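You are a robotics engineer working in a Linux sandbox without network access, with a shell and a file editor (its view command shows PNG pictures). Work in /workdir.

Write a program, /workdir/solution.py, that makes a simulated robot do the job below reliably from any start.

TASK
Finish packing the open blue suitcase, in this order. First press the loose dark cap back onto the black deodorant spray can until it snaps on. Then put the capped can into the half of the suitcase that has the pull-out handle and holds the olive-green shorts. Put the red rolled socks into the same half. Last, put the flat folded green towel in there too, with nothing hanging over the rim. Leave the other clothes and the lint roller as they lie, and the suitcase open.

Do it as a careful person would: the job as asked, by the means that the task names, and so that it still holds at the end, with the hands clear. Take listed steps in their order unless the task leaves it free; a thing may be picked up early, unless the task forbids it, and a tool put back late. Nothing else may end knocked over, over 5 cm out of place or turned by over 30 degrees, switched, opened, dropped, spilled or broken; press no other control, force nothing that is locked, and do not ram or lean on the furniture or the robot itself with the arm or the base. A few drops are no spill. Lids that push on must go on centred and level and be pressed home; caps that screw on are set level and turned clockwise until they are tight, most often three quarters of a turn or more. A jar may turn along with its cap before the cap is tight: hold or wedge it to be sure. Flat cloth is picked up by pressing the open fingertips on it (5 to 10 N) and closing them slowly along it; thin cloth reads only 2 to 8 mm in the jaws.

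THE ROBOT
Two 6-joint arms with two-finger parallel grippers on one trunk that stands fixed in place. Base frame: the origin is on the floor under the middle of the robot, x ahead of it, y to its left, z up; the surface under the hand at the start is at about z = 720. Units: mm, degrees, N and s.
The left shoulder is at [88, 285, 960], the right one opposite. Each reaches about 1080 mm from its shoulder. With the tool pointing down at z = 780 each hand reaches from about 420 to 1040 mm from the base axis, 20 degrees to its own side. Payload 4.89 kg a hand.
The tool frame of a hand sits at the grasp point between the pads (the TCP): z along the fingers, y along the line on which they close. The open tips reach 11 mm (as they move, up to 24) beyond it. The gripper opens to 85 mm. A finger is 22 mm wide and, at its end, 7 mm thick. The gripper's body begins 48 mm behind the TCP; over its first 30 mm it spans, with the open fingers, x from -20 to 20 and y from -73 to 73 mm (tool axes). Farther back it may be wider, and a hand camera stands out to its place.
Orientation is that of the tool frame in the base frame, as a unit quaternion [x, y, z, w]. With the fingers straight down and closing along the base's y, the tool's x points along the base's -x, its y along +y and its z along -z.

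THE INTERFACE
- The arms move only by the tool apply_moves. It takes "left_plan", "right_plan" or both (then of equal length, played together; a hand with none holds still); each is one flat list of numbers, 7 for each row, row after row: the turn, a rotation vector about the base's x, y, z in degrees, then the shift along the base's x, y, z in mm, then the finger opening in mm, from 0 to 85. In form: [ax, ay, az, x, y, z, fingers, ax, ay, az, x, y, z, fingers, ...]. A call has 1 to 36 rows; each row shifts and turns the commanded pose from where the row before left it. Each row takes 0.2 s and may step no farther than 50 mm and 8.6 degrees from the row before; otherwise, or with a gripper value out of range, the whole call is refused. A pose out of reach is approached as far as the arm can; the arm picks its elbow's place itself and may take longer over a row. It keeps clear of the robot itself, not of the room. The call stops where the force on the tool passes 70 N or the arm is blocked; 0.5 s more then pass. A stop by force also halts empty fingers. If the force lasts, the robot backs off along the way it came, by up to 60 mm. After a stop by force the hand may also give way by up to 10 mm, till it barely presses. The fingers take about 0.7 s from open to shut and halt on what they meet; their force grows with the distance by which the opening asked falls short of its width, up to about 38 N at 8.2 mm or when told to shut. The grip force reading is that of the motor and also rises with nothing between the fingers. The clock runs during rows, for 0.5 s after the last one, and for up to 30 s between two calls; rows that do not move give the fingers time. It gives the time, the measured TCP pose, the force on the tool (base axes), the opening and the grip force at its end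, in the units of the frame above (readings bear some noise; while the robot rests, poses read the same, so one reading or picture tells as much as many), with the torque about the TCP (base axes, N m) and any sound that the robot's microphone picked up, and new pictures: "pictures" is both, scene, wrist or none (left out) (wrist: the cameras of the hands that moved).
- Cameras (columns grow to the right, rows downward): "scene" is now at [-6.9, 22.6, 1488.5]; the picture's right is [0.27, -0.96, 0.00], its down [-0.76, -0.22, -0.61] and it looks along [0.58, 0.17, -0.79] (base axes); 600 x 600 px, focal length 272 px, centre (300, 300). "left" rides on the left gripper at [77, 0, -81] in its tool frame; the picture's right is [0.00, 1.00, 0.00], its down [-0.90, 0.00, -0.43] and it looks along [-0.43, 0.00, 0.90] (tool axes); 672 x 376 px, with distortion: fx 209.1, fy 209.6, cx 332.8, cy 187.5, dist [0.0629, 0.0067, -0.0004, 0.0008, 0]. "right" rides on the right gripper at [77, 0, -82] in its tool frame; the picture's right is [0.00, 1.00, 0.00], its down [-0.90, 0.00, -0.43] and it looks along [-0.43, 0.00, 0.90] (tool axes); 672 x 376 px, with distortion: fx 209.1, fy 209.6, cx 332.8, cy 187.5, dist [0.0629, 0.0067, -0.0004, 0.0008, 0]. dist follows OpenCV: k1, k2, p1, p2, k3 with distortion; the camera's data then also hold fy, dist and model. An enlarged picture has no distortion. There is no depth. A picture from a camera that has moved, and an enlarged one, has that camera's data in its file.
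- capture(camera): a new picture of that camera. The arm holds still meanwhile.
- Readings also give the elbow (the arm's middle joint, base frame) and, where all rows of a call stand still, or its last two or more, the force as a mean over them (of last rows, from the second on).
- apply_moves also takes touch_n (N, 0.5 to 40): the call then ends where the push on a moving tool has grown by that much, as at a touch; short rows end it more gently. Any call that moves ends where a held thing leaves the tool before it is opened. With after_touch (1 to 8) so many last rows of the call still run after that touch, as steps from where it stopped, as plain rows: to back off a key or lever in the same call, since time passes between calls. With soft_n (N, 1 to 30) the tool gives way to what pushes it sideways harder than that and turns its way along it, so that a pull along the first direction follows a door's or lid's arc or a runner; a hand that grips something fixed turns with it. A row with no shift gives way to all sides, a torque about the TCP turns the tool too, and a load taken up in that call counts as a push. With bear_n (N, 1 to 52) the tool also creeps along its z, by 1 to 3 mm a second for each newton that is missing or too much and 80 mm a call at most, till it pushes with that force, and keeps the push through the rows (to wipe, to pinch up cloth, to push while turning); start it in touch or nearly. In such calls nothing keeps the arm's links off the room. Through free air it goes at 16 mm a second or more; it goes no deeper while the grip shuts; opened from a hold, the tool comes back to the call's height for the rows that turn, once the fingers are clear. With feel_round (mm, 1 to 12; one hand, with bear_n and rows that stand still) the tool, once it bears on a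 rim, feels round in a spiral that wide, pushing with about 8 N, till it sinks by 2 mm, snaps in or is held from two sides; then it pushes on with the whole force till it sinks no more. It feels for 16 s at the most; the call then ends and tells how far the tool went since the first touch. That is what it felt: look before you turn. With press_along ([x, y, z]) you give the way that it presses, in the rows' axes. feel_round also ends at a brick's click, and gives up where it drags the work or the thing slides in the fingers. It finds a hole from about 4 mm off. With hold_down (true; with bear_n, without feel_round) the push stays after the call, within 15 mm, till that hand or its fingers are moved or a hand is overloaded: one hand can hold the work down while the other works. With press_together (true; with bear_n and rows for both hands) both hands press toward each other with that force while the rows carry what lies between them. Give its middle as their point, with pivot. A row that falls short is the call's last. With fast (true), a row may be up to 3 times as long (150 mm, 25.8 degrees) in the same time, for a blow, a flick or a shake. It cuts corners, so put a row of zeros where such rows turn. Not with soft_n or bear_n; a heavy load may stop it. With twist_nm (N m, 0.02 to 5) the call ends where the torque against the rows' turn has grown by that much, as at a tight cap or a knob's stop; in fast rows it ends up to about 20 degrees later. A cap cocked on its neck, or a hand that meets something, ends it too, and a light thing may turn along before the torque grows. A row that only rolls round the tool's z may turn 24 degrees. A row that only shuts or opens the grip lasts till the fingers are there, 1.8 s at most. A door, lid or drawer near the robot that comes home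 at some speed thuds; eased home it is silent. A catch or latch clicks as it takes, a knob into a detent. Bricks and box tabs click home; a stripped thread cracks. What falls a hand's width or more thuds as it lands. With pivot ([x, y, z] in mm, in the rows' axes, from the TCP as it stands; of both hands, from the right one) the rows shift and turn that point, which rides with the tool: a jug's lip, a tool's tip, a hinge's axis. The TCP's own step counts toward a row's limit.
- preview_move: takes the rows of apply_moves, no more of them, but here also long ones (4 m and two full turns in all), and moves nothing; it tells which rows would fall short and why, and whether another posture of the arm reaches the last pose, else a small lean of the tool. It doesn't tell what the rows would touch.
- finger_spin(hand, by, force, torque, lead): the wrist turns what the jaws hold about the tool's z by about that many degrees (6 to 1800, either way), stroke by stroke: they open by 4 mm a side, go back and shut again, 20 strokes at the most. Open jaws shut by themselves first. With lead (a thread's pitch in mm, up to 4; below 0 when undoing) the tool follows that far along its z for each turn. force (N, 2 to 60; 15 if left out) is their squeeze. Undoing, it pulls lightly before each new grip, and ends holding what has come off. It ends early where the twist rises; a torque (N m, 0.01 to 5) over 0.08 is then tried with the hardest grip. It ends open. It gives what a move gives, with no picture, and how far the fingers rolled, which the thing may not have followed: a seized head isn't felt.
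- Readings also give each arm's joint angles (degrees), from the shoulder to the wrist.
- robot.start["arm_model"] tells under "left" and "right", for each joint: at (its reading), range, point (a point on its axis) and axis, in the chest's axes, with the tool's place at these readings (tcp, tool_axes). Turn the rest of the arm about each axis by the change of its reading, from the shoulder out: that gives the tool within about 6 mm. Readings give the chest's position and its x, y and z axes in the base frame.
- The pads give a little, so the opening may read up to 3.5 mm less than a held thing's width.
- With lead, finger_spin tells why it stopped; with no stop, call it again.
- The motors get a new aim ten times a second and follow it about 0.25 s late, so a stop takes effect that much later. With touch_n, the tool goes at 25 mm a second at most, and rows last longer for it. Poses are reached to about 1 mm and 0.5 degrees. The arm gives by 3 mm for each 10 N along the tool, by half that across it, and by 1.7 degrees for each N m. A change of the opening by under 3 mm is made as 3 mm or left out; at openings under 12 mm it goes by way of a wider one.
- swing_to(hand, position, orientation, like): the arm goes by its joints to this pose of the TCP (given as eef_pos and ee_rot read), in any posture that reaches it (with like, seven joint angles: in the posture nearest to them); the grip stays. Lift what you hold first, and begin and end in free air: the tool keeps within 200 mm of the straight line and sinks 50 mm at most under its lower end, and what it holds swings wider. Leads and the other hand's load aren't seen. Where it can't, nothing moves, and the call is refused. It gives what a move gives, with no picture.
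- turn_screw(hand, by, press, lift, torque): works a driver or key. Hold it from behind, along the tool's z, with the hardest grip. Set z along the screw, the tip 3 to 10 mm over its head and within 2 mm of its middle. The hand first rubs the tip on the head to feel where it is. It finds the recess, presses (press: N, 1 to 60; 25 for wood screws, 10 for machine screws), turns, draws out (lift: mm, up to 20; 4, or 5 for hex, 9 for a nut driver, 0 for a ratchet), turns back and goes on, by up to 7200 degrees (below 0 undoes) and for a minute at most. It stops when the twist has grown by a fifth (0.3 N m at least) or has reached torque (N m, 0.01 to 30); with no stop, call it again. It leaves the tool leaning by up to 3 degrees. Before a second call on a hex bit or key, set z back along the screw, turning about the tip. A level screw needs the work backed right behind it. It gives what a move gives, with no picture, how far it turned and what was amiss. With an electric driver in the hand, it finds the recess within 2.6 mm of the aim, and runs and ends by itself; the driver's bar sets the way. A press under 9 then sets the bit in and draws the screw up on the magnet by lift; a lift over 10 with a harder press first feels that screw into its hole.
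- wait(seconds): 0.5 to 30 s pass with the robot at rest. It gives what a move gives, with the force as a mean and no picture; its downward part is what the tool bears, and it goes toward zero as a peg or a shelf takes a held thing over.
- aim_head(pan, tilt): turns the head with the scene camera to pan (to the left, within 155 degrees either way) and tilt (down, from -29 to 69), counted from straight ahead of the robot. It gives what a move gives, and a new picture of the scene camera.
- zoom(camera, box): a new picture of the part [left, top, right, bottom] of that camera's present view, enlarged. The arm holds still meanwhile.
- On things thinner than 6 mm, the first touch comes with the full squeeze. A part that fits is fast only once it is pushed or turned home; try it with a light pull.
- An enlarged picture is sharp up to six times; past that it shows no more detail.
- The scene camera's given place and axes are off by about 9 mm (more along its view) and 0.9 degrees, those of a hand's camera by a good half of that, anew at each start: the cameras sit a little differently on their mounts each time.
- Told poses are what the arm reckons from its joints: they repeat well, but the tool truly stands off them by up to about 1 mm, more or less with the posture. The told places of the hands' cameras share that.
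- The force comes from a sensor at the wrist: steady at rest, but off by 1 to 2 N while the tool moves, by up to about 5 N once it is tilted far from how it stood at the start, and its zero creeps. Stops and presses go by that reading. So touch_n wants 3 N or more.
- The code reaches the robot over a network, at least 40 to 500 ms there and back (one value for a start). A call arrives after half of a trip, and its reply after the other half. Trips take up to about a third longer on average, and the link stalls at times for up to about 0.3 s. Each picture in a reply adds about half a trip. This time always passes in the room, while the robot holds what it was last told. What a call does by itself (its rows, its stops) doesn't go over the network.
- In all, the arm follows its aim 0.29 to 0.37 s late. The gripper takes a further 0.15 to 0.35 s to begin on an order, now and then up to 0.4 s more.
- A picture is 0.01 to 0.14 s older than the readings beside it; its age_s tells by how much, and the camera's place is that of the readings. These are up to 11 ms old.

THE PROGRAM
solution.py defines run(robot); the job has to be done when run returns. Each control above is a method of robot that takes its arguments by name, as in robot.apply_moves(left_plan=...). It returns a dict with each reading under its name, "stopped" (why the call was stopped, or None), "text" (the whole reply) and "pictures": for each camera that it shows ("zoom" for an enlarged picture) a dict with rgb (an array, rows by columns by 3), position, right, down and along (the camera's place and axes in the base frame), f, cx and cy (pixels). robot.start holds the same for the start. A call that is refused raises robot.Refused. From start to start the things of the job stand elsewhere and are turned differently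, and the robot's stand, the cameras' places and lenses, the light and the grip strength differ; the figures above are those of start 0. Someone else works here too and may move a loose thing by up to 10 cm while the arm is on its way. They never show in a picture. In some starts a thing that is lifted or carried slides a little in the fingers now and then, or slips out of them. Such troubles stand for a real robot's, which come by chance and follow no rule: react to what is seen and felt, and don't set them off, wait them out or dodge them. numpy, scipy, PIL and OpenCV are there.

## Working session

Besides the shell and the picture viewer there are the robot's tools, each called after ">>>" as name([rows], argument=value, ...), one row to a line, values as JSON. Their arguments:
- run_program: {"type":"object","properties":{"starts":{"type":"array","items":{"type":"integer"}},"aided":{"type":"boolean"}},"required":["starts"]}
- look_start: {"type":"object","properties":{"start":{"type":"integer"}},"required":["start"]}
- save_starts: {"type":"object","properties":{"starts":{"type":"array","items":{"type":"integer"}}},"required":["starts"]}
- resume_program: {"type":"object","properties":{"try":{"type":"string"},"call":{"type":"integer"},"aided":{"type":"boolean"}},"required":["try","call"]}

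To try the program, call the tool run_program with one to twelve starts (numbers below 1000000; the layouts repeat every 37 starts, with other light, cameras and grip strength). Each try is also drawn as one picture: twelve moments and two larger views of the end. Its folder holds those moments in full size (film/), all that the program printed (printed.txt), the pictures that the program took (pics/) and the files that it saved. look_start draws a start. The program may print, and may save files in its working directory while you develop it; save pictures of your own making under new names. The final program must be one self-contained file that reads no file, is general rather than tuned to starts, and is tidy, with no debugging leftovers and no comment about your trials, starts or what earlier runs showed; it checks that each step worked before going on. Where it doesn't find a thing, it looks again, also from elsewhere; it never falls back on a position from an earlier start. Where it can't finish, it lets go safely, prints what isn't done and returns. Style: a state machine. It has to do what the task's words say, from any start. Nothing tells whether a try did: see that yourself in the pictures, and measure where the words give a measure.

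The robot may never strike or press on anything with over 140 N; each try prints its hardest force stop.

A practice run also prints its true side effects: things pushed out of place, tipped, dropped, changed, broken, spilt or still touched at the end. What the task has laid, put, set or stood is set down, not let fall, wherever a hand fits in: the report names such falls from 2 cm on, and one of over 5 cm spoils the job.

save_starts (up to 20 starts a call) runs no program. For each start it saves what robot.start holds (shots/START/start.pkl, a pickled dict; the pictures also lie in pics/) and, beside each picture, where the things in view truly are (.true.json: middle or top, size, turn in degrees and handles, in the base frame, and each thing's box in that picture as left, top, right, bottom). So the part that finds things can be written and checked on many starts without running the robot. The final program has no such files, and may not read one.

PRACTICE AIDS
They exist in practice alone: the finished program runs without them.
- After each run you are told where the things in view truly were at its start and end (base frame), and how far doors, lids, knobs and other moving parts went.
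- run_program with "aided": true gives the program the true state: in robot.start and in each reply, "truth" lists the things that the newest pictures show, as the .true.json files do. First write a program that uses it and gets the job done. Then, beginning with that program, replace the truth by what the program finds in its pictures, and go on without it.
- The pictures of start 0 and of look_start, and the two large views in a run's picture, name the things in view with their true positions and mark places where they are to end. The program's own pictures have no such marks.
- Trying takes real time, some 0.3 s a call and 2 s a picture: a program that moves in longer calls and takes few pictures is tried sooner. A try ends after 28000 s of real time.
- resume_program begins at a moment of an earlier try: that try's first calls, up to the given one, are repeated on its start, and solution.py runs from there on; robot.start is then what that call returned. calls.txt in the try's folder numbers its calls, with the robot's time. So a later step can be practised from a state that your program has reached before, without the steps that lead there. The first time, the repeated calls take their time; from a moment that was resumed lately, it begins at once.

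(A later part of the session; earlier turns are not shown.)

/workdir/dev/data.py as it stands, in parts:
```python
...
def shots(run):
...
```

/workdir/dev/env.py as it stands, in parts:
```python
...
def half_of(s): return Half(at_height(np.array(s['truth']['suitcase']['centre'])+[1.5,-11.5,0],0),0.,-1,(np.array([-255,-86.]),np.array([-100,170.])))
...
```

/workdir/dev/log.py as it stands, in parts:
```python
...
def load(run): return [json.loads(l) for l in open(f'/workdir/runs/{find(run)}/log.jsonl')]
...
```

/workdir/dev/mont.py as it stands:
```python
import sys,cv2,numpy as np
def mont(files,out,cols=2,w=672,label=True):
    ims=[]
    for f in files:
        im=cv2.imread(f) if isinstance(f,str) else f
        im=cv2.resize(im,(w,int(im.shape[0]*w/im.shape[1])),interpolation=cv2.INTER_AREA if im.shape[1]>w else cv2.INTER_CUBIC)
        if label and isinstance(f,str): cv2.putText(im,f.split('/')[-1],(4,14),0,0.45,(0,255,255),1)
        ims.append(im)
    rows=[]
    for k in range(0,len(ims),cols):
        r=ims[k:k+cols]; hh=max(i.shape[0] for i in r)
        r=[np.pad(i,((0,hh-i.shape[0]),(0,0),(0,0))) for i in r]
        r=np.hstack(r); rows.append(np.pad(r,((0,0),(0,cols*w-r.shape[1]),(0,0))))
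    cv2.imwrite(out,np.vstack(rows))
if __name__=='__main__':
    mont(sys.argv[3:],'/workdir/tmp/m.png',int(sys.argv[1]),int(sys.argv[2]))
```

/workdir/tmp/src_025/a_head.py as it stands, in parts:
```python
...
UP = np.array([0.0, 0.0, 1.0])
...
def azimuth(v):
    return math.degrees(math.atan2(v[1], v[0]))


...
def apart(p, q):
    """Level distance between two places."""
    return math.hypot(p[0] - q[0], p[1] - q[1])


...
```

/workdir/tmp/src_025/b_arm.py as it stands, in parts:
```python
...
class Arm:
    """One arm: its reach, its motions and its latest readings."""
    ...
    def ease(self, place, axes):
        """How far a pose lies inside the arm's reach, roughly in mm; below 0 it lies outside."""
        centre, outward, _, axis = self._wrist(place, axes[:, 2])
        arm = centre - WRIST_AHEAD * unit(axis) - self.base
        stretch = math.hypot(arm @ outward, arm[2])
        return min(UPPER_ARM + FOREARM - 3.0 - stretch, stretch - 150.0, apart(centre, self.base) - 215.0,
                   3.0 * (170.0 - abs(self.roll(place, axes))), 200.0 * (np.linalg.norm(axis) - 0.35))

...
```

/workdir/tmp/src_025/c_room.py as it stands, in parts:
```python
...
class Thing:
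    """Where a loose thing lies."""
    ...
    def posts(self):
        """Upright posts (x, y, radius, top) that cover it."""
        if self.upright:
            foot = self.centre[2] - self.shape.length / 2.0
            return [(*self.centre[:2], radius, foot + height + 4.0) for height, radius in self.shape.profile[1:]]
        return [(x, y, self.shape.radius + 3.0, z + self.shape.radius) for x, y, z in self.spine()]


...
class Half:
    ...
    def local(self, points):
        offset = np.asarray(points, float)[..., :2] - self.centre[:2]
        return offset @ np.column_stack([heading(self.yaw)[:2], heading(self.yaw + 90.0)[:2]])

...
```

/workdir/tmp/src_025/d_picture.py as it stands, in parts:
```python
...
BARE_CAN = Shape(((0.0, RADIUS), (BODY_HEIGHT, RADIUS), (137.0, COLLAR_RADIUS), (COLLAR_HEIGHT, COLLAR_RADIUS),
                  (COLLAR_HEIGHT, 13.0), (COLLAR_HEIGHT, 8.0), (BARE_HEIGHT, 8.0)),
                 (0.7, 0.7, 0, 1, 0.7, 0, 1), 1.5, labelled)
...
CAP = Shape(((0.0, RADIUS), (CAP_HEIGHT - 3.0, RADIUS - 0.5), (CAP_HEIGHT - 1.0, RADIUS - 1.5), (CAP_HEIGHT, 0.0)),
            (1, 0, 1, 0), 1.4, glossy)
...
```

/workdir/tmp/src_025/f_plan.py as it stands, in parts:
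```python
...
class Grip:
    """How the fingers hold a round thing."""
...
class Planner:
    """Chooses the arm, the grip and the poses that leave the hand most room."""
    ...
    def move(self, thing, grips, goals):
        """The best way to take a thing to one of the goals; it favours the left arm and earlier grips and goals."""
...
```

```bash
cd /workdir; cat src/g_job.py
```

```text
# ---------------------------------------------------------------- the job

class State(Enum):
    SURVEY = auto()
    SIZE_UP = auto()
    STAND_CAN = auto()
    PROBE_CAP = auto()
    TURN_CAP = auto()
    TAKE_CAP = auto()
    SEAT_CAP = auto()
    PRESS_CAP = auto()
    PACK_CAN = auto()
    PACK_SOCKS = auto()
    TAKE_TOWEL = auto()
    LAY_TOWEL = auto()
    INSPECT = auto()
    DONE = auto()


# The steps of the job and their states; after a setback a step starts over from its first state.
STEPS = (
    ("look over the table", (State.SURVEY,)),
    ("cap the can and pack it", (State.SIZE_UP, State.STAND_CAN, State.PROBE_CAP, State.TURN_CAP, State.TAKE_CAP,
                                 State.SEAT_CAP, State.PRESS_CAP, State.PACK_CAN)),
    ("pack the socks", (State.PACK_SOCKS,)),
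    ("pack the towel", (State.TAKE_TOWEL, State.LAY_TOWEL, State.INSPECT)),
)
MOST_VISITS = 30                # to one state
MOST_REPEATS = 5                # of one setback, slips aside

CAN_BED, SOCKS_BED, TOWEL_BED = (175.0, -10.0), (180.0, 130.0), 30.0    # along and across the half
CAP_OPENING = 62.0


class Job:
    def __init__(self, robot):
        self.link = Link(robot)
        self.eyes = Eyes(self.link)
        self.troubles = Failed, robot.Refused
        self.visits, self.setbacks = Counter(), Counter()
        self.move = None
        self.cap_in_doubt = False       # whether it may stand on its head

    def run(self):
        state = State.SURVEY
        while state is not State.DONE:
            step = next(index for index, (_, states) in enumerate(STEPS) if state in states)
            self.visits[state] += 1
            if self.visits[state] > MOST_VISITS or MOST_REPEATS in self.setbacks.values():
                print("Not done:", "; ".join(name for name, _ in STEPS[step:]))
                break
            try:
                state = getattr(self, state.name.lower())()
            except self.troubles as trouble:
                print(f"{state.name}: {trouble}")
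                if isinstance(trouble, Slipped):
                    self.eyes.lose(trouble.name, trouble.place)
                else:
                    self.setbacks[state, str(trouble)] += 1
                self.cap_in_doubt = state is not State.SURVEY
                self.safely(self.free_hand)
                state = STEPS[step][1][0]
        self.safely(self.link.park)

    def safely(self, action):
        try:
            action()
        except self.troubles as trouble:
            print(trouble)

    def free_hand(self):
        """Sets down what the working hand still holds, opens it and lifts it clear."""
        arm = self.link.arm
        if arm.holding:
            self.safely(lambda: self.put(*self.move.grasp))
        if arm.width < OPEN - 20.0:
            arm.let_go(arm.width + 15.0)
        arm.go(at_height(arm.place, max(arm.place[2], TRAVEL_Z)), step=25.0)

    # Touching things, taking them and putting them down.

    def planner(self, name):
        """A planner that keeps the hand off all but the named thing."""
        others = [thing for other, thing in self.eyes.seen.items() if other not in (name, "towel")]
        return Planner(self.link.arms, self.eyes.half, sum((thing.posts() for thing in others), self.eyes.clutter))

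    def touch(self, name, way=UP):
        """Lowers the shut fingertips on a thing's top, set to draw it this way if level; tells if the top is felt."""
        spot = Thing(self.eyes.seen[name].top + tip_reach(0.0) * UP - 7.0 * at_height(way, 0.0), way)
        move = self.planner(name).move(spot, [Grip(0.0, 0.0 if spot.upright else 90.0)], [spot])
        arm = self.link.use(move.arm)
        arm.opening = 0.0
        arm.travel(spot.centre + 35.0 * UP, move.grasp[1])
        arm.fingers(0.0)
        return arm.feel_to(spot.centre - 14.0 * UP, 3.5, 4.0)

    def make_room(self, name):
        """Draws a thing away from what hems it in, with the fingertips on its top."""
        thing, planner = self.eyes.seen[name], self.planner(name)
        turns = (90, 270) if name == "cap" and not thing.upright else range(0, 360, 30)
        way = max((heading(azimuth(thing.axis) + turn) for turn in turns),
                  key=lambda way: planner.room_round(thing.shifted(20.0 * way)))
        if not self.touch(name, way):
            raise Failed(f"the top of the {name} was not felt")
        arm = self.link.arm
        arm.drag(42.0 * way, 5.0)
        arm.go(arm.place + 40.0 * UP, step=20.0)
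        self.eyes.find(name)

    def close_in(self, name, grips, goals):
        """Brings the open fingers round a thing, looking again on the way."""
        for _ in range(7):
            thing = self.eyes.seen[name]
            self.move = self.planner(name).move(thing, grips, goals or [thing])
            if self.move.room < -1.0 and not (name == "can" and thing.upright):
                self.make_room(name)
                continue
            place, axes = self.move.grasp
            arm, near = self.link.use(self.move.arm), approach(place, axes)
            arm.opening = self.move.grip.opening
            arm.travel(at_height(near, max(near[2] + 80.0, TRAVEL_Z - 25.0)), axes)
            if self.eyes.check(name, 110.0) > 6.0:
                continue
            if arm.feel_to(near, 4.0):
                raise Failed(f"the hand met something on its way to the {name}")
            if self.eyes.check(name) > 6.0:
                continue
            place = place + at_height(self.eyes.seen[name].centre - thing.centre, 0.0)
            for force in (4.0, 8.0):
                if not arm.feel_to(place, force) or np.linalg.norm(arm.place - place) < 10.0:
                    return
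            raise Failed(f"the hand met something beside the {name}")
        raise Failed(f"the hand could not get round the {name}")

    def pick(self, name, grips, goals=None):
        """Grips a thing so that it can be put down at one of the goals, and lifts it, away from the table's edge."""
        self.close_in(name, grips, goals)
        arm, half, thing = self.link.arm, self.eyes.half, self.eyes.seen[name]
        width, squeeze = 2.0 * thing.shape.radius, 6.0 if thing.shape is CAP else 15.0
        arm.fingers(width - squeeze)
        if not width - 5.0 < arm.width < width + 6.0:
            raise Failed(f"the fingers did not close round the {name}")
        arm.holding = (name, width - 0.78 * squeeze)
        self.move.grasp = (arm.place, self.move.grasp[1])
        if arm.feel_to(arm.place + 35.0 * UP, 8.0):
            arm.go(self.move.grasp[0])
            arm.let_go(self.move.grip.opening)
            raise Failed(f"the {name} does not come free")
        inward = 110.0 * heading(half.yaw)
        if half.local(thing.centre)[0] > -200.0 or self.planner(name).room_round(thing.shifted(inward)) < 12.0:
            inward[:] = 0.0
        height = max(TRAVEL_Z, RIM_Z + 95.0 + thing.top[2] - thing.centre[2])
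        arm.go(at_height(arm.place + inward, height), step=30.0)

    def put(self, place, axes):
        """Carries the held thing to a pose, turning it over the suitcase if it can; sets it down and backs off."""
        arm, half = self.link.arm, self.eyes.half
        turn_at = next((spot for spot in np.linspace(arm.place, at_height(place, arm.place[2]), 30)
                        if half.holds(spot, 90.0) and min(arm.ease(spot, arm.axes), arm.ease(spot, axes)) > 10.0),
                       arm.place)
        arm.follow([(turn_at, None), (at_height(turn_at, max(turn_at[2] - 50.0, TRAVEL_Z)), axes)], 35.0)
        arm.travel(place + 100.0 * UP, axes, step=30.0)
        if not arm.feel_to(place - 30.0 * UP, 4.5):
            raise Failed("nothing was felt to set it down on")
        if arm.place[2] > place[2] + 12.0:
            arm.feel_to(place, 10.0)
        arm.let_go(min(self.move.grip.opening, arm.width + 20.0))
        near = approach(arm.place, axes)
        arm.follow([(near, None), (at_height(near, max(near[2], TRAVEL_Z)), None)], 25.0)

    def transfer(self, name, grips, goals):
        """Takes a thing to one of the goals and gives it as it is seen there."""
        if not goals:
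            raise Failed(f"there is no free place for the {name}")
        self.pick(name, grips, goals)
        self.put(*self.move.release)
        self.eyes.seen[name] = self.move.goal
        return self.eyes.find(name)

    def stays_put(self, name, state):
        """Whether a thing that this state has failed to lay in its bed, time and again, lies in the half anyway."""
        failures = sum(count for (where, _), count in self.setbacks.items() if where is state)
        return failures >= MOST_REPEATS - 2 and self.eyes.half.holds(self.eyes.seen[name].spine())

    # The states; each gives the next one.

    def survey(self):
        self.eyes.survey()
        return State.SIZE_UP

    def size_up(self):
        can = self.eyes.find("can")
        if can.shape is CAPPED_CAN:
            self.eyes.seen.pop("cap", None)
            if self.link.snapped:
                return State.PACK_CAN
        if not can.upright:
            return State.STAND_CAN
        if can.shape is CAPPED_CAN:
            return State.PRESS_CAP
        cap = self.eyes.find("cap")
        self.link.heard.clear()
        if not cap.upright:
            return State.TURN_CAP
        return State.PROBE_CAP if self.cap_in_doubt else State.TAKE_CAP

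    def stand_can(self):
        can = self.eyes.seen["can"]
        places = self.eyes.free_places(can.centre)
        goals = [Thing(place + can.shape.length / 2.0 * UP, UP, can.shape) for place in places]
        grips = [Grip(opening, slant, -10.0, short) for opening, short in ((75.0, 3.0), (62.0, 10.0))
                 for slant in (65.0, 50.0)]
        if not self.transfer("can", grips, goals).upright:
            raise Failed("the can did not stay standing")
        return State.SIZE_UP

    def probe_cap(self):
        cap = self.eyes.seen["cap"]
        closed = self.touch("cap")
        self.link.arm.go(self.link.arm.place + 60.0 * UP, step=20.0)
        cap.axis, self.cap_in_doubt = UP if closed else -UP, False
        return State.TAKE_CAP if closed else State.TURN_CAP

    def turn_cap(self):
        """Stands a lying cap up, or lays down one that stands on its head."""
        cap = self.eyes.seen["cap"]
        places = self.eyes.free_places(cap.centre)
        if cap.upright:
            goals = [Thing(place + RADIUS * UP, heading(way), CAP) for place in places for way in range(0, 360, 45)]
        else:
            goals = [Thing(place + CAP_HEIGHT / 2.0 * UP, UP, CAP) for place in places]
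        grips = [Grip(CAP_OPENING, slant + 90.0 * cap.upright, 0.0, 7.0) for slant in (60.0, 50.0, 68.0)]
        if goals and not cap.upright and self.planner("cap").move(cap, grips, goals).room < 0.0:
            cap.axis = -cap.axis
        self.cap_in_doubt = True
        self.transfer("cap", grips, goals)
        return State.SIZE_UP

    def take_cap(self):
        grips = [Grip(CAP_OPENING, slant, 8.5) for slant in (0.0, -14.0, -26.0)]
        self.pick("cap", grips)
        return State.SEAT_CAP

    def seat_cap(self):
        arm, (grasp, axes) = self.move.arm, self.move.grasp
        can = self.eyes.find("can")
        if not (can.upright and can.shape is BARE_CAN):
            raise Failed("the can no longer stands ready")
        grip_height = grasp[2] - self.eyes.half.floor(self.eyes.seen["cap"].centre)
        seat = can.centre + (BODY_HEIGHT - BARE_HEIGHT / 2.0 + grip_height) * UP
        self.link.use(arm).travel(seat + 70.0 * UP, axes)
        arm.settle(seat + 65.0 * UP, axes)
        touched = arm.feel_to(seat - 10.0 * UP, 3.5, 4.0)
        if not self.link.snapped and not (touched and arm.place[2] - seat[2] < 11.0):
            arm.go(seat + 80.0 * UP, step=15.0)
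            raise Failed("the cap did not come down on its seat")
        arm.let_go(CAP_OPENING + 8.0)
        arm.go(seat + 75.0 * UP, step=25.0)
        return State.PRESS_CAP

    def press_cap(self):
        can = self.eyes.find("can")
        if not (can.upright and can.shape is CAPPED_CAN):
            raise Failed("the cap does not sit on the can")
        if not self.touch("can"):
            raise Failed("the cap's top was not felt")
        arm = self.link.arm
        for force in (10.0, 20.0, 30.0, 41.0, 52.0):
            if not self.link.snapped:
                arm.bear(force, 7)
        arm.go(arm.place + 45.0 * UP, step=15.0)
        if not self.link.snapped:
            raise Failed("the cap did not snap on")
        return State.SIZE_UP

    def pack_can(self):
        if self.stays_put("can", State.PACK_CAN):
            return State.PACK_SOCKS
        if self.eyes.seen["can"].upright:
            grips = [Grip(OPEN, slant) for slant in (65.0, 55.0, 45.0)]
        else:
            grips = [Grip(opening, slant, 0.0, short) for opening, short in ((75.0, 2.0), (62.0, 10.0))
                     for slant in (90.0, -90.0)]
        can = self.transfer("can", grips, self.planner("can").beds(CAPPED_CAN, *CAN_BED, CAPPED_HEIGHT / 2.0))
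        if not (self.link.snapped and can.shape is CAPPED_CAN and self.eyes.half.holds(can.spine())):
            raise Failed("the can does not lie capped in the suitcase")
        return State.PACK_SOCKS

    def pack_socks(self):
        self.eyes.find("socks")
        if self.stays_put("socks", State.PACK_SOCKS):
            return State.TAKE_TOWEL
        grips = [Grip(80.0, slant) for slant in (90.0, 75.0, 105.0)]
        socks = self.transfer("socks", grips, self.planner("socks").beds(SOCKS, *SOCKS_BED))
        if not self.eyes.half.holds(socks.spine()):
            raise Failed("the socks do not lie in the suitcase")
        return State.TAKE_TOWEL

    def take_towel(self):
        towel = self.eyes.find("towel")
        by_edge = towel.flat and self.visits[State.TAKE_TOWEL] <= 3
        place, axes = self.over_towel_edge() if by_edge else self.over_towel_middle()
        arm = self.link.arm
        arm.feel_to(place, 4.0, 3.0)
        arm.bear(9.0 if by_edge else 6.0, 4, list(range(52, -1, -4)) + [0] * 4)
        self.link.call("wait", seconds=0.8)
        if arm.width < (6.3 if by_edge else 2.0):
            raise Failed("the fingers did not pinch enough of the towel")
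        arm.holding = ("towel", 1.2)
        self.move = Move(arm, Grip(45.0), (arm.place, axes))
        middle = self.eyes.seen["towel"].centre if by_edge else place
        arm.follow([(at_height(place + 0.2 * (middle - place), arm.place[2] + 100.0), None),
                    (at_height(middle, 1150.0), tool_axes(180.0))], 25.0)
        return State.LAY_TOWEL

    def over_towel_edge(self):
        """Brings the fingers astride the flat towel's outer short edge, to catch both layers; gives their pose."""
        arm = self.link.arm
        for _ in range(4):
            towel = self.eyes.seen["towel"]
            outward = towel.axis * math.copysign(1.0, towel.axis[1] * arm.side)
            place = towel.centre + (TOWEL_SIZE[0] / 2.0 - 18.0) * outward
            axes = turned(np.cross(outward, UP), -9.0) @ tool_axes(azimuth(outward) + 90.0 * arm.side)
            arm.opening = 56.0
            arm.travel(place + 110.0 * UP, axes)
            if self.eyes.check("towel") < 8.0:
                arm.go(place + 45.0 * UP, axes)
                return place, axes
        raise Failed("the towel does not stay in one place")

    def over_towel_middle(self):
        """Brings the fingers over the rumpled towel, clear of the walls and the packed things; gives their pose."""
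        towel, half, planner = self.eyes.seen["towel"], self.eyes.half, self.planner("towel")
        places = towel.places[::11]
        cover = (np.linalg.norm(places[:, None] - places, axis=-1) < 40.0).mean(axis=1)
        gaps = half.level_gap(places, planner.posts) - 30.0 * (half.floor(places) == SHORTS_Z)
        off_middle = np.linalg.norm(places - towel.centre, axis=1)
        place = places[(cover / cover.max() + np.minimum(gaps / 50.0, 1.0) - off_middle / 600.0).argmax()]
        spot = Thing(at_height(place, half.floor(place) + 20.0), UP)
        move = planner.move(spot, [Grip(56.0)], [spot])
        arm = self.link.use(move.arm)
        arm.opening = move.grip.opening
        arm.travel(at_height(place, RIM_Z + 50.0), move.grasp[1])
        return spot.centre - 15.0 * UP, move.grasp[1]

    def lay_towel(self):
        """Lets the hanging towel's end down on the half's far side and lays it out toward the arm's own side."""
        arm, half = self.link.arm, self.eyes.half

        def point(across, z):
            return half.point(TOWEL_BED, arm.side * across, z)

        upright = tool_axes(180.0)
        reaching = turned(heading(180.0 + 20.0 * arm.side), 25.0 * arm.side) @ upright
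        lined_up = point(np.clip(arm.side * half.local(arm.place)[1], 0.0, 400.0), 1180.0)
        arm.follow([(lined_up, None), (point(-115.0, 1160.0), reaching)], 35.0)
        arm.follow([(point(-125.0, 1062.0), None), (point(-80.0, 1000.0), None), (point(20.0, 888.0), upright),
                    (point(70.0, 837.0), None)], 15.0)
        arm.feel_to(point(122.0, 785.0), 6.0)
        arm.let_go(45.0)
        arm.go(at_height(arm.place, TRAVEL_Z))
        self.eyes.lose("towel", point(0.0, 0.0))
        return State.INSPECT

    def inspect(self):
        picture = self.eyes.overview()
        half = self.eyes.half
        towel = patch(picture, "green", half.point(0.0, 0.0), 400.0)
        if area(towel) < 8000.0 or not half.holds(towel, -3.0):
            raise Failed("the towel does not lie wholly within the rim")
        return State.DONE


def run(robot):
    Job(robot).run()
```

```bash
cd /workdir; cat tmp/t28.py; echo ------; cat tmp/t48.py; echo ------; cat dev/env.py; echo -----; cat dev/edit.py; cat dev/log.py
```

```text
exec(open('/workdir/dev/env.py').read())
class L: pass
def arms_at(read):
    l=L(); l.readings=read; return [Arm(l,'left'),Arm(l,'right')]
import pickle
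read=[s for s in shots('016_start100') if s['n']==49 or s['n']==48][0]['read']; arms=arms_at(read)
for st in range(0,37,4):
    T={t['name']:t for f in sorted(glob.glob(f'/workdir/shots/{st}/pics/*.true.json')) for t in (lambda j: j if isinstance(j,list) else j.get('things',j))(json.load(open(f)))}
    h=half_of({'truth':T}); can=Thing(np.array(T['deodorant can']['centre']),UP,BARE_CAN); cap=Thing(np.array(T['suitcase']['centre'])+[-161,244,-39],UP,CAP)
    t0=time.time(); m=Planner(arms,h,can.posts()).move(cap,[Grip(62.,s,8.5) for s in(0.,-14.,-26.)],[cap]); o=f'{st} d{apart(can.centre,cap.centre):.0f} cap {m.arm.name} sl{m.grip.slant} room {m.room:.0f} {time.time()-t0:.1f}s'
    p=Planner(arms,h,[]); cc=Thing(can.centre+6.5*UP,UP,CAPPED_CAN)
    t0=time.time(); m=p.move(cc,[Grip(85.,s) for s in(65.,55.,45.)],p.beds(CAPPED_CAN,175,-10,83.5)); o+=f' | can {m.arm.name} sl{m.grip.slant} side {azimuth(m.grasp[1][:,0]):.0f} room {m.room:.0f} bed {h.local(m.goal.centre).round()} {azimuth(m.goal.axis):.0f} roll {m.arm.roll(*m.grasp):.0f}>{m.arm.roll(*m.release):.0f} {time.time()-t0:.1f}s'
    p=Planner(arms,h,m.goal.posts()); so=Thing(np.array(T['clean rolled socks']['centre']),heading(103),SOCKS)
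    t0=time.time(); m=p.move(so,[Grip(80.,s) for s in(90.,75.,105.)],p.beds(SOCKS,180,130)); o+=f' | socks {m.arm.name} ease {m.arm.ease(at_height(m.release[0],955),m.release[1]):.0f} sl{m.grip.slant} room {m.room:.0f} bed {h.local(m.goal.centre).round()} roll {m.arm.roll(*m.grasp):.0f}>{m.arm.roll(*m.release):.0f} {time.time()-t0:.1f}s'
    print(o)
------
import sys; sys.path.insert(0,'dev')
from env import *
import types
link=types.SimpleNamespace(); arm=Arm(link,'left')
half=Half(np.array([613.5,-145.5,0]),0.,-1,(np.array([-255,-86.]),np.array([-100,170.])))
cap=Thing(np.array([450,110,741.5]),UP,CAP); can=Thing(np.array([388,127,797.]),UP,BARE_CAN)
for op in (62,57):
 for slant in (0,-14,-26,-38,14,26,38):
    g=Grip(op,slant,8.5); res=[]
    for place,axes,roll in g.poses(cap):
        above=at_height(approach(place,axes),max(TRAVEL_Z,place[2]+60)); ease=min(arm.ease(place,axes),arm.ease(above,axes))
        c,r=arm.shape(place,axes,op); rooms=[half.clearance((c[i:i+1],r[i:i+1]),can.posts()) for i in range(len(r))]
        res.append((round(min(rooms),1),round(azimuth(axes[:,0])),round(ease),int(np.argmin(rooms))))
    print(op,slant,sorted(res,reverse=True)[:4])
------
import sys; sys.path.insert(0,'/workdir/dev')
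from data import shots,runs,loadpic
from mont import mont
import os,glob,json,time
for _n in sorted(glob.glob('/workdir/src/[a-f]_*.py')): exec(compile(open(_n).read(),_n,'exec'))
def P(s): return Picture(loadpic(s['file']))
def draw(pic,outline,col=(0,255,0),im=None,gamma=0.7):
    im=(255*(pic.rgb[:,:,::-1]/255)**gamma).astype(np.uint8).copy() if im is None else im
    for p,w in zip(pic.pixels(outline[0]).reshape(-1,2),outline[2].ravel()):
        if w>0 and abs(p).max()<5000: cv2.circle(im,(int(round(p[0]*4)),int(round(p[1]*4))),4,col,-1,cv2.LINE_AA,2)
    return im
import log as _log
def calib(run):
    for d in _log.load(run):
        for n in d.get('notes',[]):
            if n.startswith('calib'): return np.array(json.loads(n[6:n.index(']')+1]))
    return np.zeros(6)
def half_of(s): return Half(at_height(np.array(s['truth']['suitcase']['centre'])+[1.5,-11.5,0],0),0.,-1,(np.array([-255,-86.]),np.array([-100,170.])))
def PC(s):
    pic=P(s)
    if s['cam']=='left': pic.correct(calib(s['run']))
    return pic
def aim(pic,z=750):
    h,w=pic.rgb.shape[:2]; d=np.append((np.array([w/2,h/2])-pic.middle)/pic.focal,1)@pic.frame
    return pic.position+d*(z-pic.position[2])/d[2]
def crop(pic,t,half=110,size=220,outline=True):
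    im=draw(pic,t.shape.outline(t.centre,t.axis,pic.position,16)) if outline else draw(pic,(np.zeros((1,3)),0,np.zeros(1)))
    u,v=pic.pixels(t.centre).astype(int); r=int(half*pic.scale(t.centre)); im=np.pad(im,((r,r),(r,r),(0,0)))
    return cv2.resize(im[v:v+2*r,u:u+2*r],(size,size),interpolation=cv2.INTER_AREA if 2*r>size else cv2.INTER_CUBIC)
def true_can(s):
    """(thing, capped) from the truth"""
    c=np.array(s['truth']['can']['centre']); k=np.array(s['truth']['cap']['centre']); d=np.linalg.norm(k-c)
    if 60<d<76 and abs(s['truth']['can']['tilt']-s['truth']['cap']['tilt'])<8:
        a=unit(k-c); return Thing(c+6.5*a,a,CAPPED_CAN)
    return Thing(c,UP if s['truth']['can']['tilt']<20 else heading(s['truth']['can']['yaw']+90),BARE_CAN)
def skin(pic,t,hs,angs):
    to=pic.position-t.centre; to=unit(to-(to@t.axis)*t.axis); side=np.cross(t.axis,to); a=np.radians(angs)
    return t.centre+(np.asarray(hs)[:,None,None]-t.shape.length/2)*t.axis+RADIUS*(np.cos(a)[None,:,None]*to+np.sin(a)[None,:,None]*side)
-----
def sub(p,*pairs):
    s=open('/workdir/src/'+p).read()
    for a,b in pairs:
        assert s.count(a)==1,(p,a,s.count(a)); s=s.replace(a,b)
    open('/workdir/src/'+p,'w').write(s)
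def between(p,a,b,new):
    s=open('/workdir/src/'+p).read(); assert s.count(a)==1,(a,s.count(a)); i=s.index(a); j=s.index(b,i) if b else len(s)
    open('/workdir/src/'+p,'w').write(s[:i]+new+s[j:])
import sys,json,glob
def find(run):
    return run if '_' in run else sorted(glob.glob(f'/workdir/runs/*_start{run}'))[-1].split('/')[-1]
def load(run): return [json.loads(l) for l in open(f'/workdir/runs/{find(run)}/log.jsonl')]
SHORT={'deodorant can':'can','lid':'cap','clean rolled socks':'socks','folded towel':'towel'}
def show(run,a=0,b=999,names=('can','cap'),moves=True):
    for d in load(run):
        if not a<=d['n']<=b: continue
        if d.get('notes'): print('     >',' ; '.join(d['notes']))
        if not moves or d['call']=='end': continue
        kw=d['kw']; h='right' if 'right_plan' in kw or kw.get('camera')=='right' else 'left'
        T=' '.join(f"{SHORT[t['name']]}{[int(v) for v in t['centre']]}t{t.get('tilt','')}".replace(' ','') for t in d.get('truth') or [] if SHORT.get(t['name']) in names)
        if d['call'] in('zoom','capture'): print(d['n'],d['call'],kw['camera'],*d['heard'],T); continue
        print(d['n'],d['t'],d['state'],*(['R'] if h=='right' else []),*([] if d['call']=='apply_moves' else [d['call']]),' '.join(f'{k[:5]}={v}' for k,v in kw.items() if 'plan' not in k),str(d.get(h+'_eef_pos')).replace(' ',''),'Fz',d.get(h+'_contact_force')[2],'w',d.get(h+'_gripper_width'),(d.get('stopped') or '')[:25],*d['heard'],T)
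if __name__=='__main__':
    a=sys.argv; show(a[1],int(a[2]),int(a[3]),a[4].split(',') if len(a)>4 else ('can','cap'),not(len(a)>4 and a[4]=='notes'))
```

```bash
cd /workdir; cat tmp/t43.py; echo ------; cat tmp/t44.py; echo -----; cat tmp/t46.py; echo ----; cat dev/logwrap.py; ls runs | tail -40; du -sh runs
```

```text
import sys; sys.path.insert(0,'dev')
from env import *
import pickle
from multiprocessing import Pool
cv2.setNumThreads(1)
def work(r):
    out=[];seen=set()
    for s in shots(r):
        if not s['zoom'] or 'can' not in s['truth'] or 'cap' not in s['truth']: continue
        if s['state'] not in('survey','size_up','seat_cap','press_cap'): continue
        pic=PC(s) if s['state']!='survey' or s['n']>20 else P(s); half=half_of(s)
        can=true_can(s); capc=np.array(s['truth']['cap']['centre'],float)
        place=aim(pic,760); w=pic.rgb.shape[0]/2/pic.scale(place)
        if s['cam']!='scene' and pic.position[2]<1040: continue
        if s['cam']=='scene' and w>520: continue
        reach=min(w,380)
        for name,shape,c in(('bare',BARE_CAN,can.centre if can.upright and can.shape is BARE_CAN else None),('capped',CAPPED_CAN,can.centre if can.upright and can.shape is CAPPED_CAN else None),('cap',CAP,capc if s['truth']['cap']['tilt']<10 and capc[2]<745 else None)):
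            ms=[m for m in matches(pic,half,shape,place,reach) if not shows_table(pic,m)]
            if name=='cap':
                def clear(cap):
                    sight = cap.centre + np.linspace(0.0, 0.6, 40)[:, None, None] * (pic.position - cap.centre)
                    return np.linalg.norm(sight - can.spine(), axis=-1).min() > RADIUS + 12.0
                ms=[m for m in ms if clear(m)]
                vis=c is not None and clear(Thing(c,UP,CAP))
            else: vis=c is not None
            vis=vis and apart(c,place)<reach-10 and pic.shows(c)
            tr=[fit(pic,m) for m in ms if c is not None and apart(m.centre,c)<25]
            fa=[(fit(pic,m),m.centre.round().tolist()) for m in ms if apart(m.centre,capc if name=='cap' else can.centre)>=25]
            out.append(dict(run=r,n=s['n'],cam=s['cam'],name=name,vis=bool(vis),true=max(tr,default=0),false=max(fa,default=(0,None)),off=apart(c,pic.position) if c is not None else None))
    return out
if __name__=='__main__':
    R=runs('016*','019*','020*','021*','022*')
    with Pool(2) as p: res=sum(p.map(work,R,1),[])
    pickle.dump(res,open('tmp/t43.pkl','wb'))
------
import sys; sys.path.insert(0,'dev')
from env import *
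import pickle
res=pickle.load(open('tmp/t43.pkl','rb'))
R=[r for r in res if r['name']=='cap' and r['cam']!='scene']
T=sorted((round(r['true'],2),r['run'],r['n'],round(r['off'])) for r in R if r['vis'] and r['off']<75); print(len(T),T[:12])
F=sorted((r for r in R if r['false'][0]>0.55),key=lambda r:-r['false'][0]); ims=[]; seen=set()
for r in F:
    key=(r['run'],tuple(np.round(np.array(r['false'][1])/40)))
    if key in seen: continue
    seen.add(key)
    s=[s for s in shots(r['run']) if s['n']==r['n']][0]; pic=PC(s); t=Thing(np.array(r['false'][1]),UP,CAP)
    print(round(r['false'][0],2),r['run'],r['n'],half_of(s).local(t.centre).round())
    im=crop(pic,t,110,250); cv2.putText(im,f"{r['false'][0]:.2f}",(2,14),0,0.5,(0,255,255)); ims.append(im)
ims=ims[:18]; ims+=[np.zeros_like(ims[0])]*(-len(ims)%6)
cv2.imwrite('tmp/m.png',np.vstack([np.hstack(ims[i:i+6]) for i in range(0,len(ims),6)]))
-----
import sys; sys.path.insert(0,'dev')
from env import *
import pickle,collections
D=collections.defaultdict(list); done=set()
def tint(pic,c,r):
    G=grid(np.array(c,float),r,4).reshape(-1,3)
    if not pic.shows(G).all(): return None
    a,b=pic.tints(G); return float(np.median(a)),float(np.median(b))
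for r in runs('024*','023*','022*','021*','020*','019*','018*','016*'):
    st=r.split('_')[1]
    if st in done: continue
    done.add(st); S=shots(r); got=set()
    for s in S:
        if not s['zoom']: continue
        T=s['truth']; h=half_of(s) if 'suitcase' in T else None
        if h is None: continue
        want=[]
        if s['state']=='survey' and (s['n']==3 or (s['cam']=='left' and s['read']['left_eef_pos'][2]>1100 and s['n']>8)): want+=[('shorts',h.point(-170,40,785),25),('lining',h.point(60,0,746),40),('shirt',h.point(130,450,726),25)]
        if s['state']=='take_towel' and s['cam']=='left' and abs(T['towel']['centre'][2]-725)<1.5 and s['read']['left_eef_pos'][2]>1000: want+=[('towel',T['towel']['centre'],50)]
        if s['state']=='inspect': want+=[('towel_in',T['towel']['centre'],30)]
        for name,c,rr in want:
            if (name,s['cam']) in got and name!='towel': continue
            t=tint(P(s),c,rr)
            if t: D[name,s['cam']].append((*t,st)); got.add((name,s['cam']))
for k,v in sorted(D.items()):
    a=np.array([x[:2] for x in v]); print(k,len(v),'red',np.percentile(a[:,0],[0,50,100]).round(2),'blue',np.percentile(a[:,1],[0,50,100]).round(2),'sum',np.percentile(a.sum(1),[0,50,100]).round(2),'sd',a.std(0).round(3),a.sum(1).std().round(3))
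----


import json as _json, traceback as _tb, time as _time
_SHORT = {'deodorant can': 'can', 'lid': 'cap', 'clean rolled socks': 'socks', 'folded towel': 'towel'}
class _Logged:
    def __init__(s, robot):
        s.r = robot; s.start = robot.start; s.Refused = robot.Refused; s.n = 0; s.f = open('log.jsonl', 'w'); s.known = {}; s.t = 0; s.put('start', {}, robot.start)
    def put(s, name, kw, r):
        d = {k: v for k, v in r.items() if k not in ('pictures', 'text', 'arm_model')}
        d.update(n=s.n, call=name, kw={k: (v if not k.endswith('plan') else len(v) // 7) for k, v in kw.items()}, pics=list(r.get('pictures') or {}),
                 heard=[l for l in r['text'].splitlines() if l.startswith('heard')], state=STATE[0], notes=NOTES[:])
        del NOTES[:]; s.t = r.get('t', s.t)
        for t in r.get('truth') or []: s.known[_SHORT.get(t['name'], t['name'])] = t
        s.f.write(_json.dumps(d, default=lambda o: np.asarray(o).tolist()) + '\n'); s.f.flush()
    def __getattr__(s, name):
        def f(**kw):
            r = getattr(s.r, name)(**kw); s.n += 1; s.put(name, kw, r); return r
        return f
STATE = ['']; NOTES = []
_run = run
def run(robot):
    L = _Logged(robot)
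    for name in dir(Job):
        fn = getattr(Job, name)
        if name.upper() in State.__members__:
            def wrap(fn=fn, name=name):
                def g(self):
                    STATE[0] = name
                    try: return fn(self)
                    except Exception as e:
                        NOTES.append(f'! {type(e).__name__} {e}'); print('call', L.n, 't', L.t, end=' '); raise
                return g
            setattr(Job, name, wrap())
    def desc(name, t):
        if t is None: return 'None'
        k = L.known.get(name); sh = {id(BARE_CAN): 'bare', id(CAPPED_CAN): 'capped', id(CAP): 'cap', id(CAN_TOP): 'top'}.get(id(t.shape), '')
        return f"{sh} {t.centre.round(1).tolist()} {('up' if t.axis[2] > 0 else 'down') if t.upright else round(azimuth(t.axis))}{' flat' * int(getattr(t, 'flat', 0))}" + (f" err {(t.centre - k['centre']).round(1).tolist()}" if k else '')
    _best = best
    def best_(picture, things, least):
        sc = sorted((fit(picture, t) for t in things), reverse=True); NOTES.append('best ' + ' '.join(f'{v:.2f}' for v in sc[:2])); return _best(picture, things, least)
    globals()['best'] = best_
    _spot = Eyes.spot
    def spot(self, name, camera, place, reach):
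        t = _spot(self, name, camera, place, reach); NOTES.append(f'spot {name} {camera.name} {desc(name, t)}'); return t
    Eyes.spot = spot
    _check = Eyes.check
    def check(self, name, *a):
        d = _check(self, name, *a); NOTES.append(f'check {name} {d:.1f} {desc(name, self.seen[name])}')
        if d > 20: print('moved', name, round(d), 'call', L.n)
        return d
    Eyes.check = check
    _move = Planner.move
    def move(self, *a):
        m = _move(self, *a); NOTES.append(f'plan {m.arm.name} o{m.grip.opening} sl{m.grip.slant} room {m.room:.0f} z {m.grasp[1][:, 2].round(2).tolist()} goal {m.goal.centre.round().tolist()}'); return m
    Planner.move = move
    _cal = HandCamera.calibrate
    def cal(self, half, can):
        c = _cal(self, half, can); NOTES.append(f"calib {self.error.round(2).tolist()} {desc('can', Thing(c, UP))}"); return c
    HandCamera.calibrate = cal
    t0 = _time.process_time()
    try: _run(L)
    finally:
        L.n += 1; L.put('end', {}, {'text': ''}); print('end', STATE[0], 't', L.t, 'calls', L.n, 'cpu', round(_time.process_time() - t0))
020_start4
020_start5
020_start7
020_start9
021_start0
021_start12
021_start2
021_start6
022_start0
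022_start1
022_start2
022_start6
023_start0
023_start2
023_start4
024_start310
024_start311
024_start312
024_start313
024_start314
024_start315
024_start316
024_start317
024_start318
024_start319
025_start1023
025_start1024
025_start1025
025_start1026
025_start1027
025_start1028
025_start1029
025_start1030
025_start1031
025_start1032
025_start1033
025_start1034
026_start1029
026_start1030
026_start1031
1.8G	runs
```

```bash
cd /workdir; cat > tmp/t50.py <<'EOF'
exec(open('/workdir/dev/env.py').read())
class L: pass
def arms_at(read):
    l=L(); l.readings=read; return [Arm(l,'left'),Arm(l,'right')]
read=[s for s in shots('016_start100') if s['n']==49 or s['n']==48][0]['read']; arms=arms_at(read)
rows=[]
for st in range(37):
    T={t['name']:t for f in sorted(glob.glob(f'/workdir/shots/{st}/pics/*.true.json')) for t in (lambda j: j if isinstance(j,list) else j.get('things',j))(json.load(open(f)))}
    h=half_of({'truth':T}); can=Thing(np.array(T['deodorant can']['centre']),UP,BARE_CAN); cap=Thing(np.array(T['suitcase']['centre'])+[-161,244,-39],UP,CAP)
    m=Planner(arms,h,can.posts()).move(cap,[Grip(62.,s,8.5) for s in(0.,-14.,-26.)],[cap])
    lid=T.get('lid',{}).get('centre')
    rows.append((m.room,f'{st:2d} case {T["suitcase"]["centre"][:2]} can local {h.local(can.centre).round()} lid {None if lid is None else h.local(np.array(lid)).round()} d{apart(can.centre,cap.centre):.0f} {m.arm.name} sl{m.grip.slant} side {azimuth(m.grasp[1][:,0]):.0f} room {m.room:.1f} ease {m.arm.ease(*m.grasp):.0f}'))
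for r in sorted(rows): print(r[1])
EOF
python3 tmp/t50.py
```

```text
32 case [611.0, -134.0] can local [-224.  272.] lid [-162.  256.] d64 left sl0.0 side 120 room 0.5 ease 130
31 case [561.0, -84.0] can local [-228.  266.] lid [-162.  256.] d66 left sl0.0 side 125 room 2.0 ease 130
12 case [511.0, -134.0] can local [-232.  270.] lid None d70 left sl0.0 side 125 room 6.3 ease 130
 7 case [561.0, -84.0] can local [-230.  276.] lid [-162.  256.] d71 left sl0.0 side 120 room 6.8 ease 130
28 case [511.0, -134.0] can local [-230.  286.] lid None d73 left sl0.0 side 110 room 7.2 ease 130
 1 case [561.0, -184.0] can local [-230.  280.] lid [-162.  256.] d72 left sl0.0 side 115 room 7.4 ease 130
 8 case [561.0, -84.0] can local [-234.  270.] lid [-162.  256.] d72 left sl0.0 side 125 room 8.2 ease 130
33 case [512.0, -84.0] can local [-232.  282.] lid None d75 left sl0.0 side 115 room 9.1 ease 118
14 case [561.0, -184.0] can local [-238.  272.] lid None d78 left sl0.0 side 120 room 9.3 ease 130
22 case [561.0, -184.0] can local [-236.  284.] lid [-162.  256.] d78 left sl0.0 side 115 room 10.1 ease 130
16 case [561.0, -134.0] can local [-236.  286.] lid None d79 left sl0.0 side 110 room 10.7 ease 130
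35 case [611.0, -184.0] can local [-240.  274.] lid [-162.  256.] d80 left sl0.0 side 120 room 11.3 ease 130
15 case [561.0, -84.0] can local [-238.  280.] lid [-162.  256.] d80 left sl0.0 side 115 room 11.4 ease 130
30 case [561.0, -84.0] can local [-236.  282.] lid [-162.  256.] d79 left sl0.0 side 115 room 11.5 ease 130
26 case [512.0, -84.0] can local [-240.  280.] lid [-164.  256.] d81 left sl0.0 side 115 room 12.0 ease 118
20 case [561.0, -134.0] can local [-242.  280.] lid [-162.  256.] d83 left sl0.0 side 115 room 13.2 ease 130
 5 case [511.0, -184.0] can local [-260.  284.] lid None d102 left sl0.0 side 100 room 17.2 ease 130
29 case [561.0, -184.0] can local [-264.  266.] lid None d102 left sl0.0 side 110 room 17.5 ease 130
 9 case [511.0, -184.0] can local [-286.  270.] lid None d124 left sl0.0 side 100 room 17.8 ease 130
 0 case [511.0, -134.0] can local [-270.  282.] lid [-162.  256.] d111 left sl0.0 side 105 room 18.2 ease 130
 2 case [611.0, -184.0] can local [-284.  288.] lid [-162.  256.] d125 left sl0.0 side 105 room 18.2 ease 130
 3 case [561.0, -184.0] can local [-266.  274.] lid None d106 left sl0.0 side 105 room 18.2 ease 130
11 case [561.0, -184.0] can local [-278.  284.] lid None d119 left sl0.0 side 105 room 18.2 ease 130
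13 case [511.0, -134.0] can local [-284.  282.] lid None d124 left sl0.0 side 105 room 18.2 ease 130
21 case [561.0, -184.0] can local [-290.  264.] lid [-162.  256.] d127 left sl0.0 side 105 room 18.2 ease 130
36 case [511.0, -134.0] can local [-268.  268.] lid None d107 left sl0.0 side 105 room 18.2 ease 130
 4 case [612.0, -134.0] can local [-286.  278.] lid [-164.  256.] d126 left sl0.0 side 110 room 18.7 ease 130
 6 case [612.0, -84.0] can local [-270.  278.] lid [-164.  256.] d110 left sl0.0 side 110 room 18.7 ease 130
10 case [611.0, -134.0] can local [-268.  276.] lid [-162.  256.] d107 left sl0.0 side 110 room 18.7 ease 130
17 case [611.0, -84.0] can local [-276.  266.] lid [-162.  256.] d114 left sl0.0 side 110 room 18.7 ease 130
18 case [511.0, -84.0] can local [-272.  276.] lid [-162.  256.] d112 left sl0.0 side 110 room 18.7 ease 118
19 case [561.0, -84.0] can local [-276.  280.] lid [-162.  256.] d116 left sl0.0 side 110 room 18.7 ease 130
23 case [611.0, -84.0] can local [-282.  288.] lid [-162.  256.] d123 left sl0.0 side 110 room 18.7 ease 130
24 case [562.0, -84.0] can local [-272.  280.] lid [-164.  256.] d113 left sl0.0 side 110 room 18.7 ease 130
25 case [612.0, -134.0] can local [-288.  266.] lid [-164.  256.] d125 left sl0.0 side 110 room 18.7 ease 130
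27 case [511.0, -84.0] can local [-288.  272.] lid [-162.  256.] d127 left sl0.0 side 110 room 18.7 ease 118
34 case [561.0, -134.0] can local [-280.  276.] lid None d119 left sl0.0 side 110 room 18.7 ease 130
```

```bash
cd /workdir; python3 dev/log.py 022_start6 0 999 notes | head -80; cat dev/mkmess.py
```

```text
     > best 0.74 0.55 ; spot can scene bare [350.3, 177.6, 797.0] up err [7.3, -5.4, 0.0]
     > best 0.76 0.49 ; spot can left bare [349.4, 179.8, 797.0] up err [6.4, -3.2, 0.0]
     > best 0.94 0.31
     > best 0.60 0.33
     > best 0.74 0.33
     > best 0.66 0.24
     > best 0.93 0.16 ; calib [-4.24, -2.55, -4.93, -0.24, 0.08, 0.32]  [345.1, 181.6, 797.0] up err [2.1, -1.4, 0.0]
     > best 0.76 0.49 ; spot cap left cap [453.6, 158.3, 741.5] up err [3.6, -1.7, 0.5]
     > best 0.87 ; spot cap left cap [452.8, 159.5, 741.5] up err [2.8, -0.5, 0.5]
     > best 0.86 0.43 ; spot can left bare [344.8, 181.5, 797.0] up err [1.8, -1.5, 0.0]
     > plan left o85.0 sl65.0 room 39 z [-0.45, -0.78, -0.42] goal [554.0, 202.0, 744.0]
     > best 0.75 0.30 ; check can 1.7 bare [343.5, 180.3, 797.0] up err [0.5, -2.7, 0.0]
     > best 0.58 0.34 ; check can 0.6 bare [343.1, 179.9, 797.0] up err [0.1, -3.1, 0.0]
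     > best 0.32 0.30 ; best 0.75 0.75 ; spot can left bare [552.8, 184.7, 744.0] 172 err [0.8, -0.3, 0.0]
     > best 0.34 0.32 ; best 0.73 0.73 ; spot can left bare [552.7, 184.5, 744.0] 172 err [0.7, -0.5, 0.0]
     > plan left o62.0 sl65.0 room 5 z [0.39, -0.29, -0.88] goal [394.0, 186.0, 797.0]
     > best 0.57 ; check can 1.8 bare [554.2, 183.7, 744.0] 172 err [2.2, -1.3, 0.0]
     > best 0.56 ; check can 0.5 bare [554.1, 183.2, 744.0] 172 err [2.1, -1.8, 0.0]
     > best 0.81 0.42 ; spot can left bare [396.6, 184.0, 797.0] up err [1.6, -1.0, 0.0]
     > best 0.78 0.43 ; spot can left bare [396.4, 184.2, 797.0] up err [1.4, -0.8, 0.0]
     > best 0.86 0.40 ; spot cap left cap [451.0, 159.8, 741.5] up err [1.0, -0.2, 0.5] ; plan left o62.0 sl-14.0 room -1 z [-0.21, -0.12, -0.97] goal [451.0, 160.0, 742.0] ; plan left o0.0 sl90.0 room -7 z [0.0, 0.0, -1.0] goal [445.0, 156.0, 787.0]
     > best 0.87 ; spot cap left cap [482.1, 174.1, 741.5] up err [1.1, -0.9, 0.5] ; plan left o62.0 sl-14.0 room 10 z [-0.12, -0.21, -0.97] goal [482.0, 174.0, 742.0]
     > best 0.75 0.56 ; check cap 0.8 cap [482.8, 173.6, 741.5] up err [1.8, -1.4, 0.5]
     > best 0.64 0.23 ; check cap 0.9 cap [482.0, 173.8, 741.5] up err [1.0, -1.2, 0.5]
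     > best 0.77 0.44 ; spot can left bare [396.4, 184.0, 797.0] up err [1.4, -1.0, 0.0]
     > best 0.87 0.41 ; spot can left capped [397.6, 183.1, 803.5] up err [1.6, -1.9, 6.5] ; plan left o0.0 sl0.0 room 85 z [0.0, 0.0, -1.0] goal [398.0, 183.0, 911.0]
     > best 0.89 0.40 ; spot can left capped [398.0, 183.6, 803.5] up err [2.0, -1.4, 6.5] ; plan left o85.0 sl65.0 room 38 z [-0.45, -0.78, -0.42] goal [791.0, -105.0, 770.0]
     > best 0.80 0.47 ; check can 3.0 capped [395.9, 181.4, 803.5] up err [-0.1, -3.6, 6.5]
     > best 0.84 0.32 ; check can 0.9 capped [395.6, 180.6, 803.5] up err [-0.4, -4.4, 6.5]
     > best 0.22 0.22 ; best 0.69 0.69 ; spot can left capped [793.5, -107.0, 770.0] 90 err [2.5, 4.0, 0.0]
     > spot socks scene  [775.9, 174.9, 774.0] -162 err [-24.1, 4.9, 26.0]
     > spot socks left  [803.2, 169.3, 748.0] 104 err [3.2, -0.7, 0.0] ; plan left o80.0 sl90.0 room 12 z [0.0, 0.0, -1.0] goal [796.0, 35.0, 774.0]
     > spot socks left  [802.1, 167.4, 748.0] 103 err [2.1, -2.6, 0.0] ; check socks 2.2  [802.1, 167.4, 748.0] 103 err [2.1, -2.6, 0.0]
     > spot socks left  [802.1, 165.7, 748.0] 105 err [2.1, -4.3, 0.0] ; check socks 1.7  [802.1, 165.7, 748.0] 105 err [2.1, -4.3, 0.0]
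     > spot socks left  [795.5, 30.6, 774.0] 93 err [0.5, 0.6, 0.0]
     > spot towel scene None
     > spot towel scene None
     > spot towel left  [446.0, 703.0, 729.0] 90 flat err [-6.0, 3.0, 4.0]
     > spot towel left  [447.7, 701.9, 729.0] 89 flat err [-4.3, 1.9, 4.0]
     > spot towel left  [447.7, 699.9, 729.0] 90 flat err [-4.3, -0.1, 4.0] ; check towel 2.0  [447.7, 699.9, 729.0] 90 flat err [-4.3, -0.1, 4.0]
"""python3 dev/mkmess.py "{start: ['lay_cap'|'lay_can'|(state,name,dx,dy), ...]}" -> tmp/inject.py"""
import sys,pickle
plans=eval(sys.argv[1]); keyed={}
for st,plan in plans.items():
    s=pickle.load(open(f'/workdir/shots/{st}/start.pkl','rb')); keyed[tuple(round(v) for v in list(s['left_eef_pos'])+list(s['right_eef_pos']))]=plan
open('/workdir/tmp/inject.py','w').write(f'''

_PLANS = {keyed!r}
_mess = []
_survey = Job.survey
def _messy(self):
    nxt = _survey(self)
    s = self.link.robot.start; here = np.array(list(s['left_eef_pos']) + list(s['right_eef_pos']))
    key = min(_PLANS, key=lambda k: np.abs(here - k).sum()); _mess[:] = _PLANS[key] if np.abs(here - key).sum() < 6 else []
    for what in list(_mess):
        if what == 'lay_cap':
            self.eyes.find('cap').axis = -UP; self.turn_cap()
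        if what == 'lay_can':
            self.eyes.find('cap'); can = self.eyes.find('can')
            goals = [Thing(p + RADIUS * UP, heading(w), BARE_CAN) for p in self.eyes.free_places(can.centre + (60, 0, 0)) for w in (0, 180)]
            self.transfer('can', [Grip(OPEN, s) for s in (65.0, 55.0, 45.0)], [g for g in goals if self.planner('can').room_round(g) > 5 and self.eyes.half.local(g.centre)[0] > -225])
        if isinstance(what, str): _mess.remove(what); print('MESS', what, self.link.robot.n)
    return nxt
Job.survey = _messy
_pick = Job.close_in
def _shifted(self, name, *a):
    for m in list(_mess):
        if m[1] == name and m[0] == STATE[0]:
            _mess.remove(m); self.eyes.seen[name] = self.eyes.seen[name].shifted(np.array([m[2], m[3], 0.0])); print('SHIFT', m)
    return _pick(self, name, *a)
Job.close_in = _shifted
_edge = Job.over_towel_edge
def _shifted2(self):
    for m in list(_mess):
        if m[1] == 'towel':
            _mess.remove(m); self.eyes.seen['towel'] = self.eyes.seen['towel'].shifted(np.array([m[2], m[3], 0.0])); print('SHIFT', m)
    return _edge(self)
Job.over_towel_edge = _shifted2
''')
```

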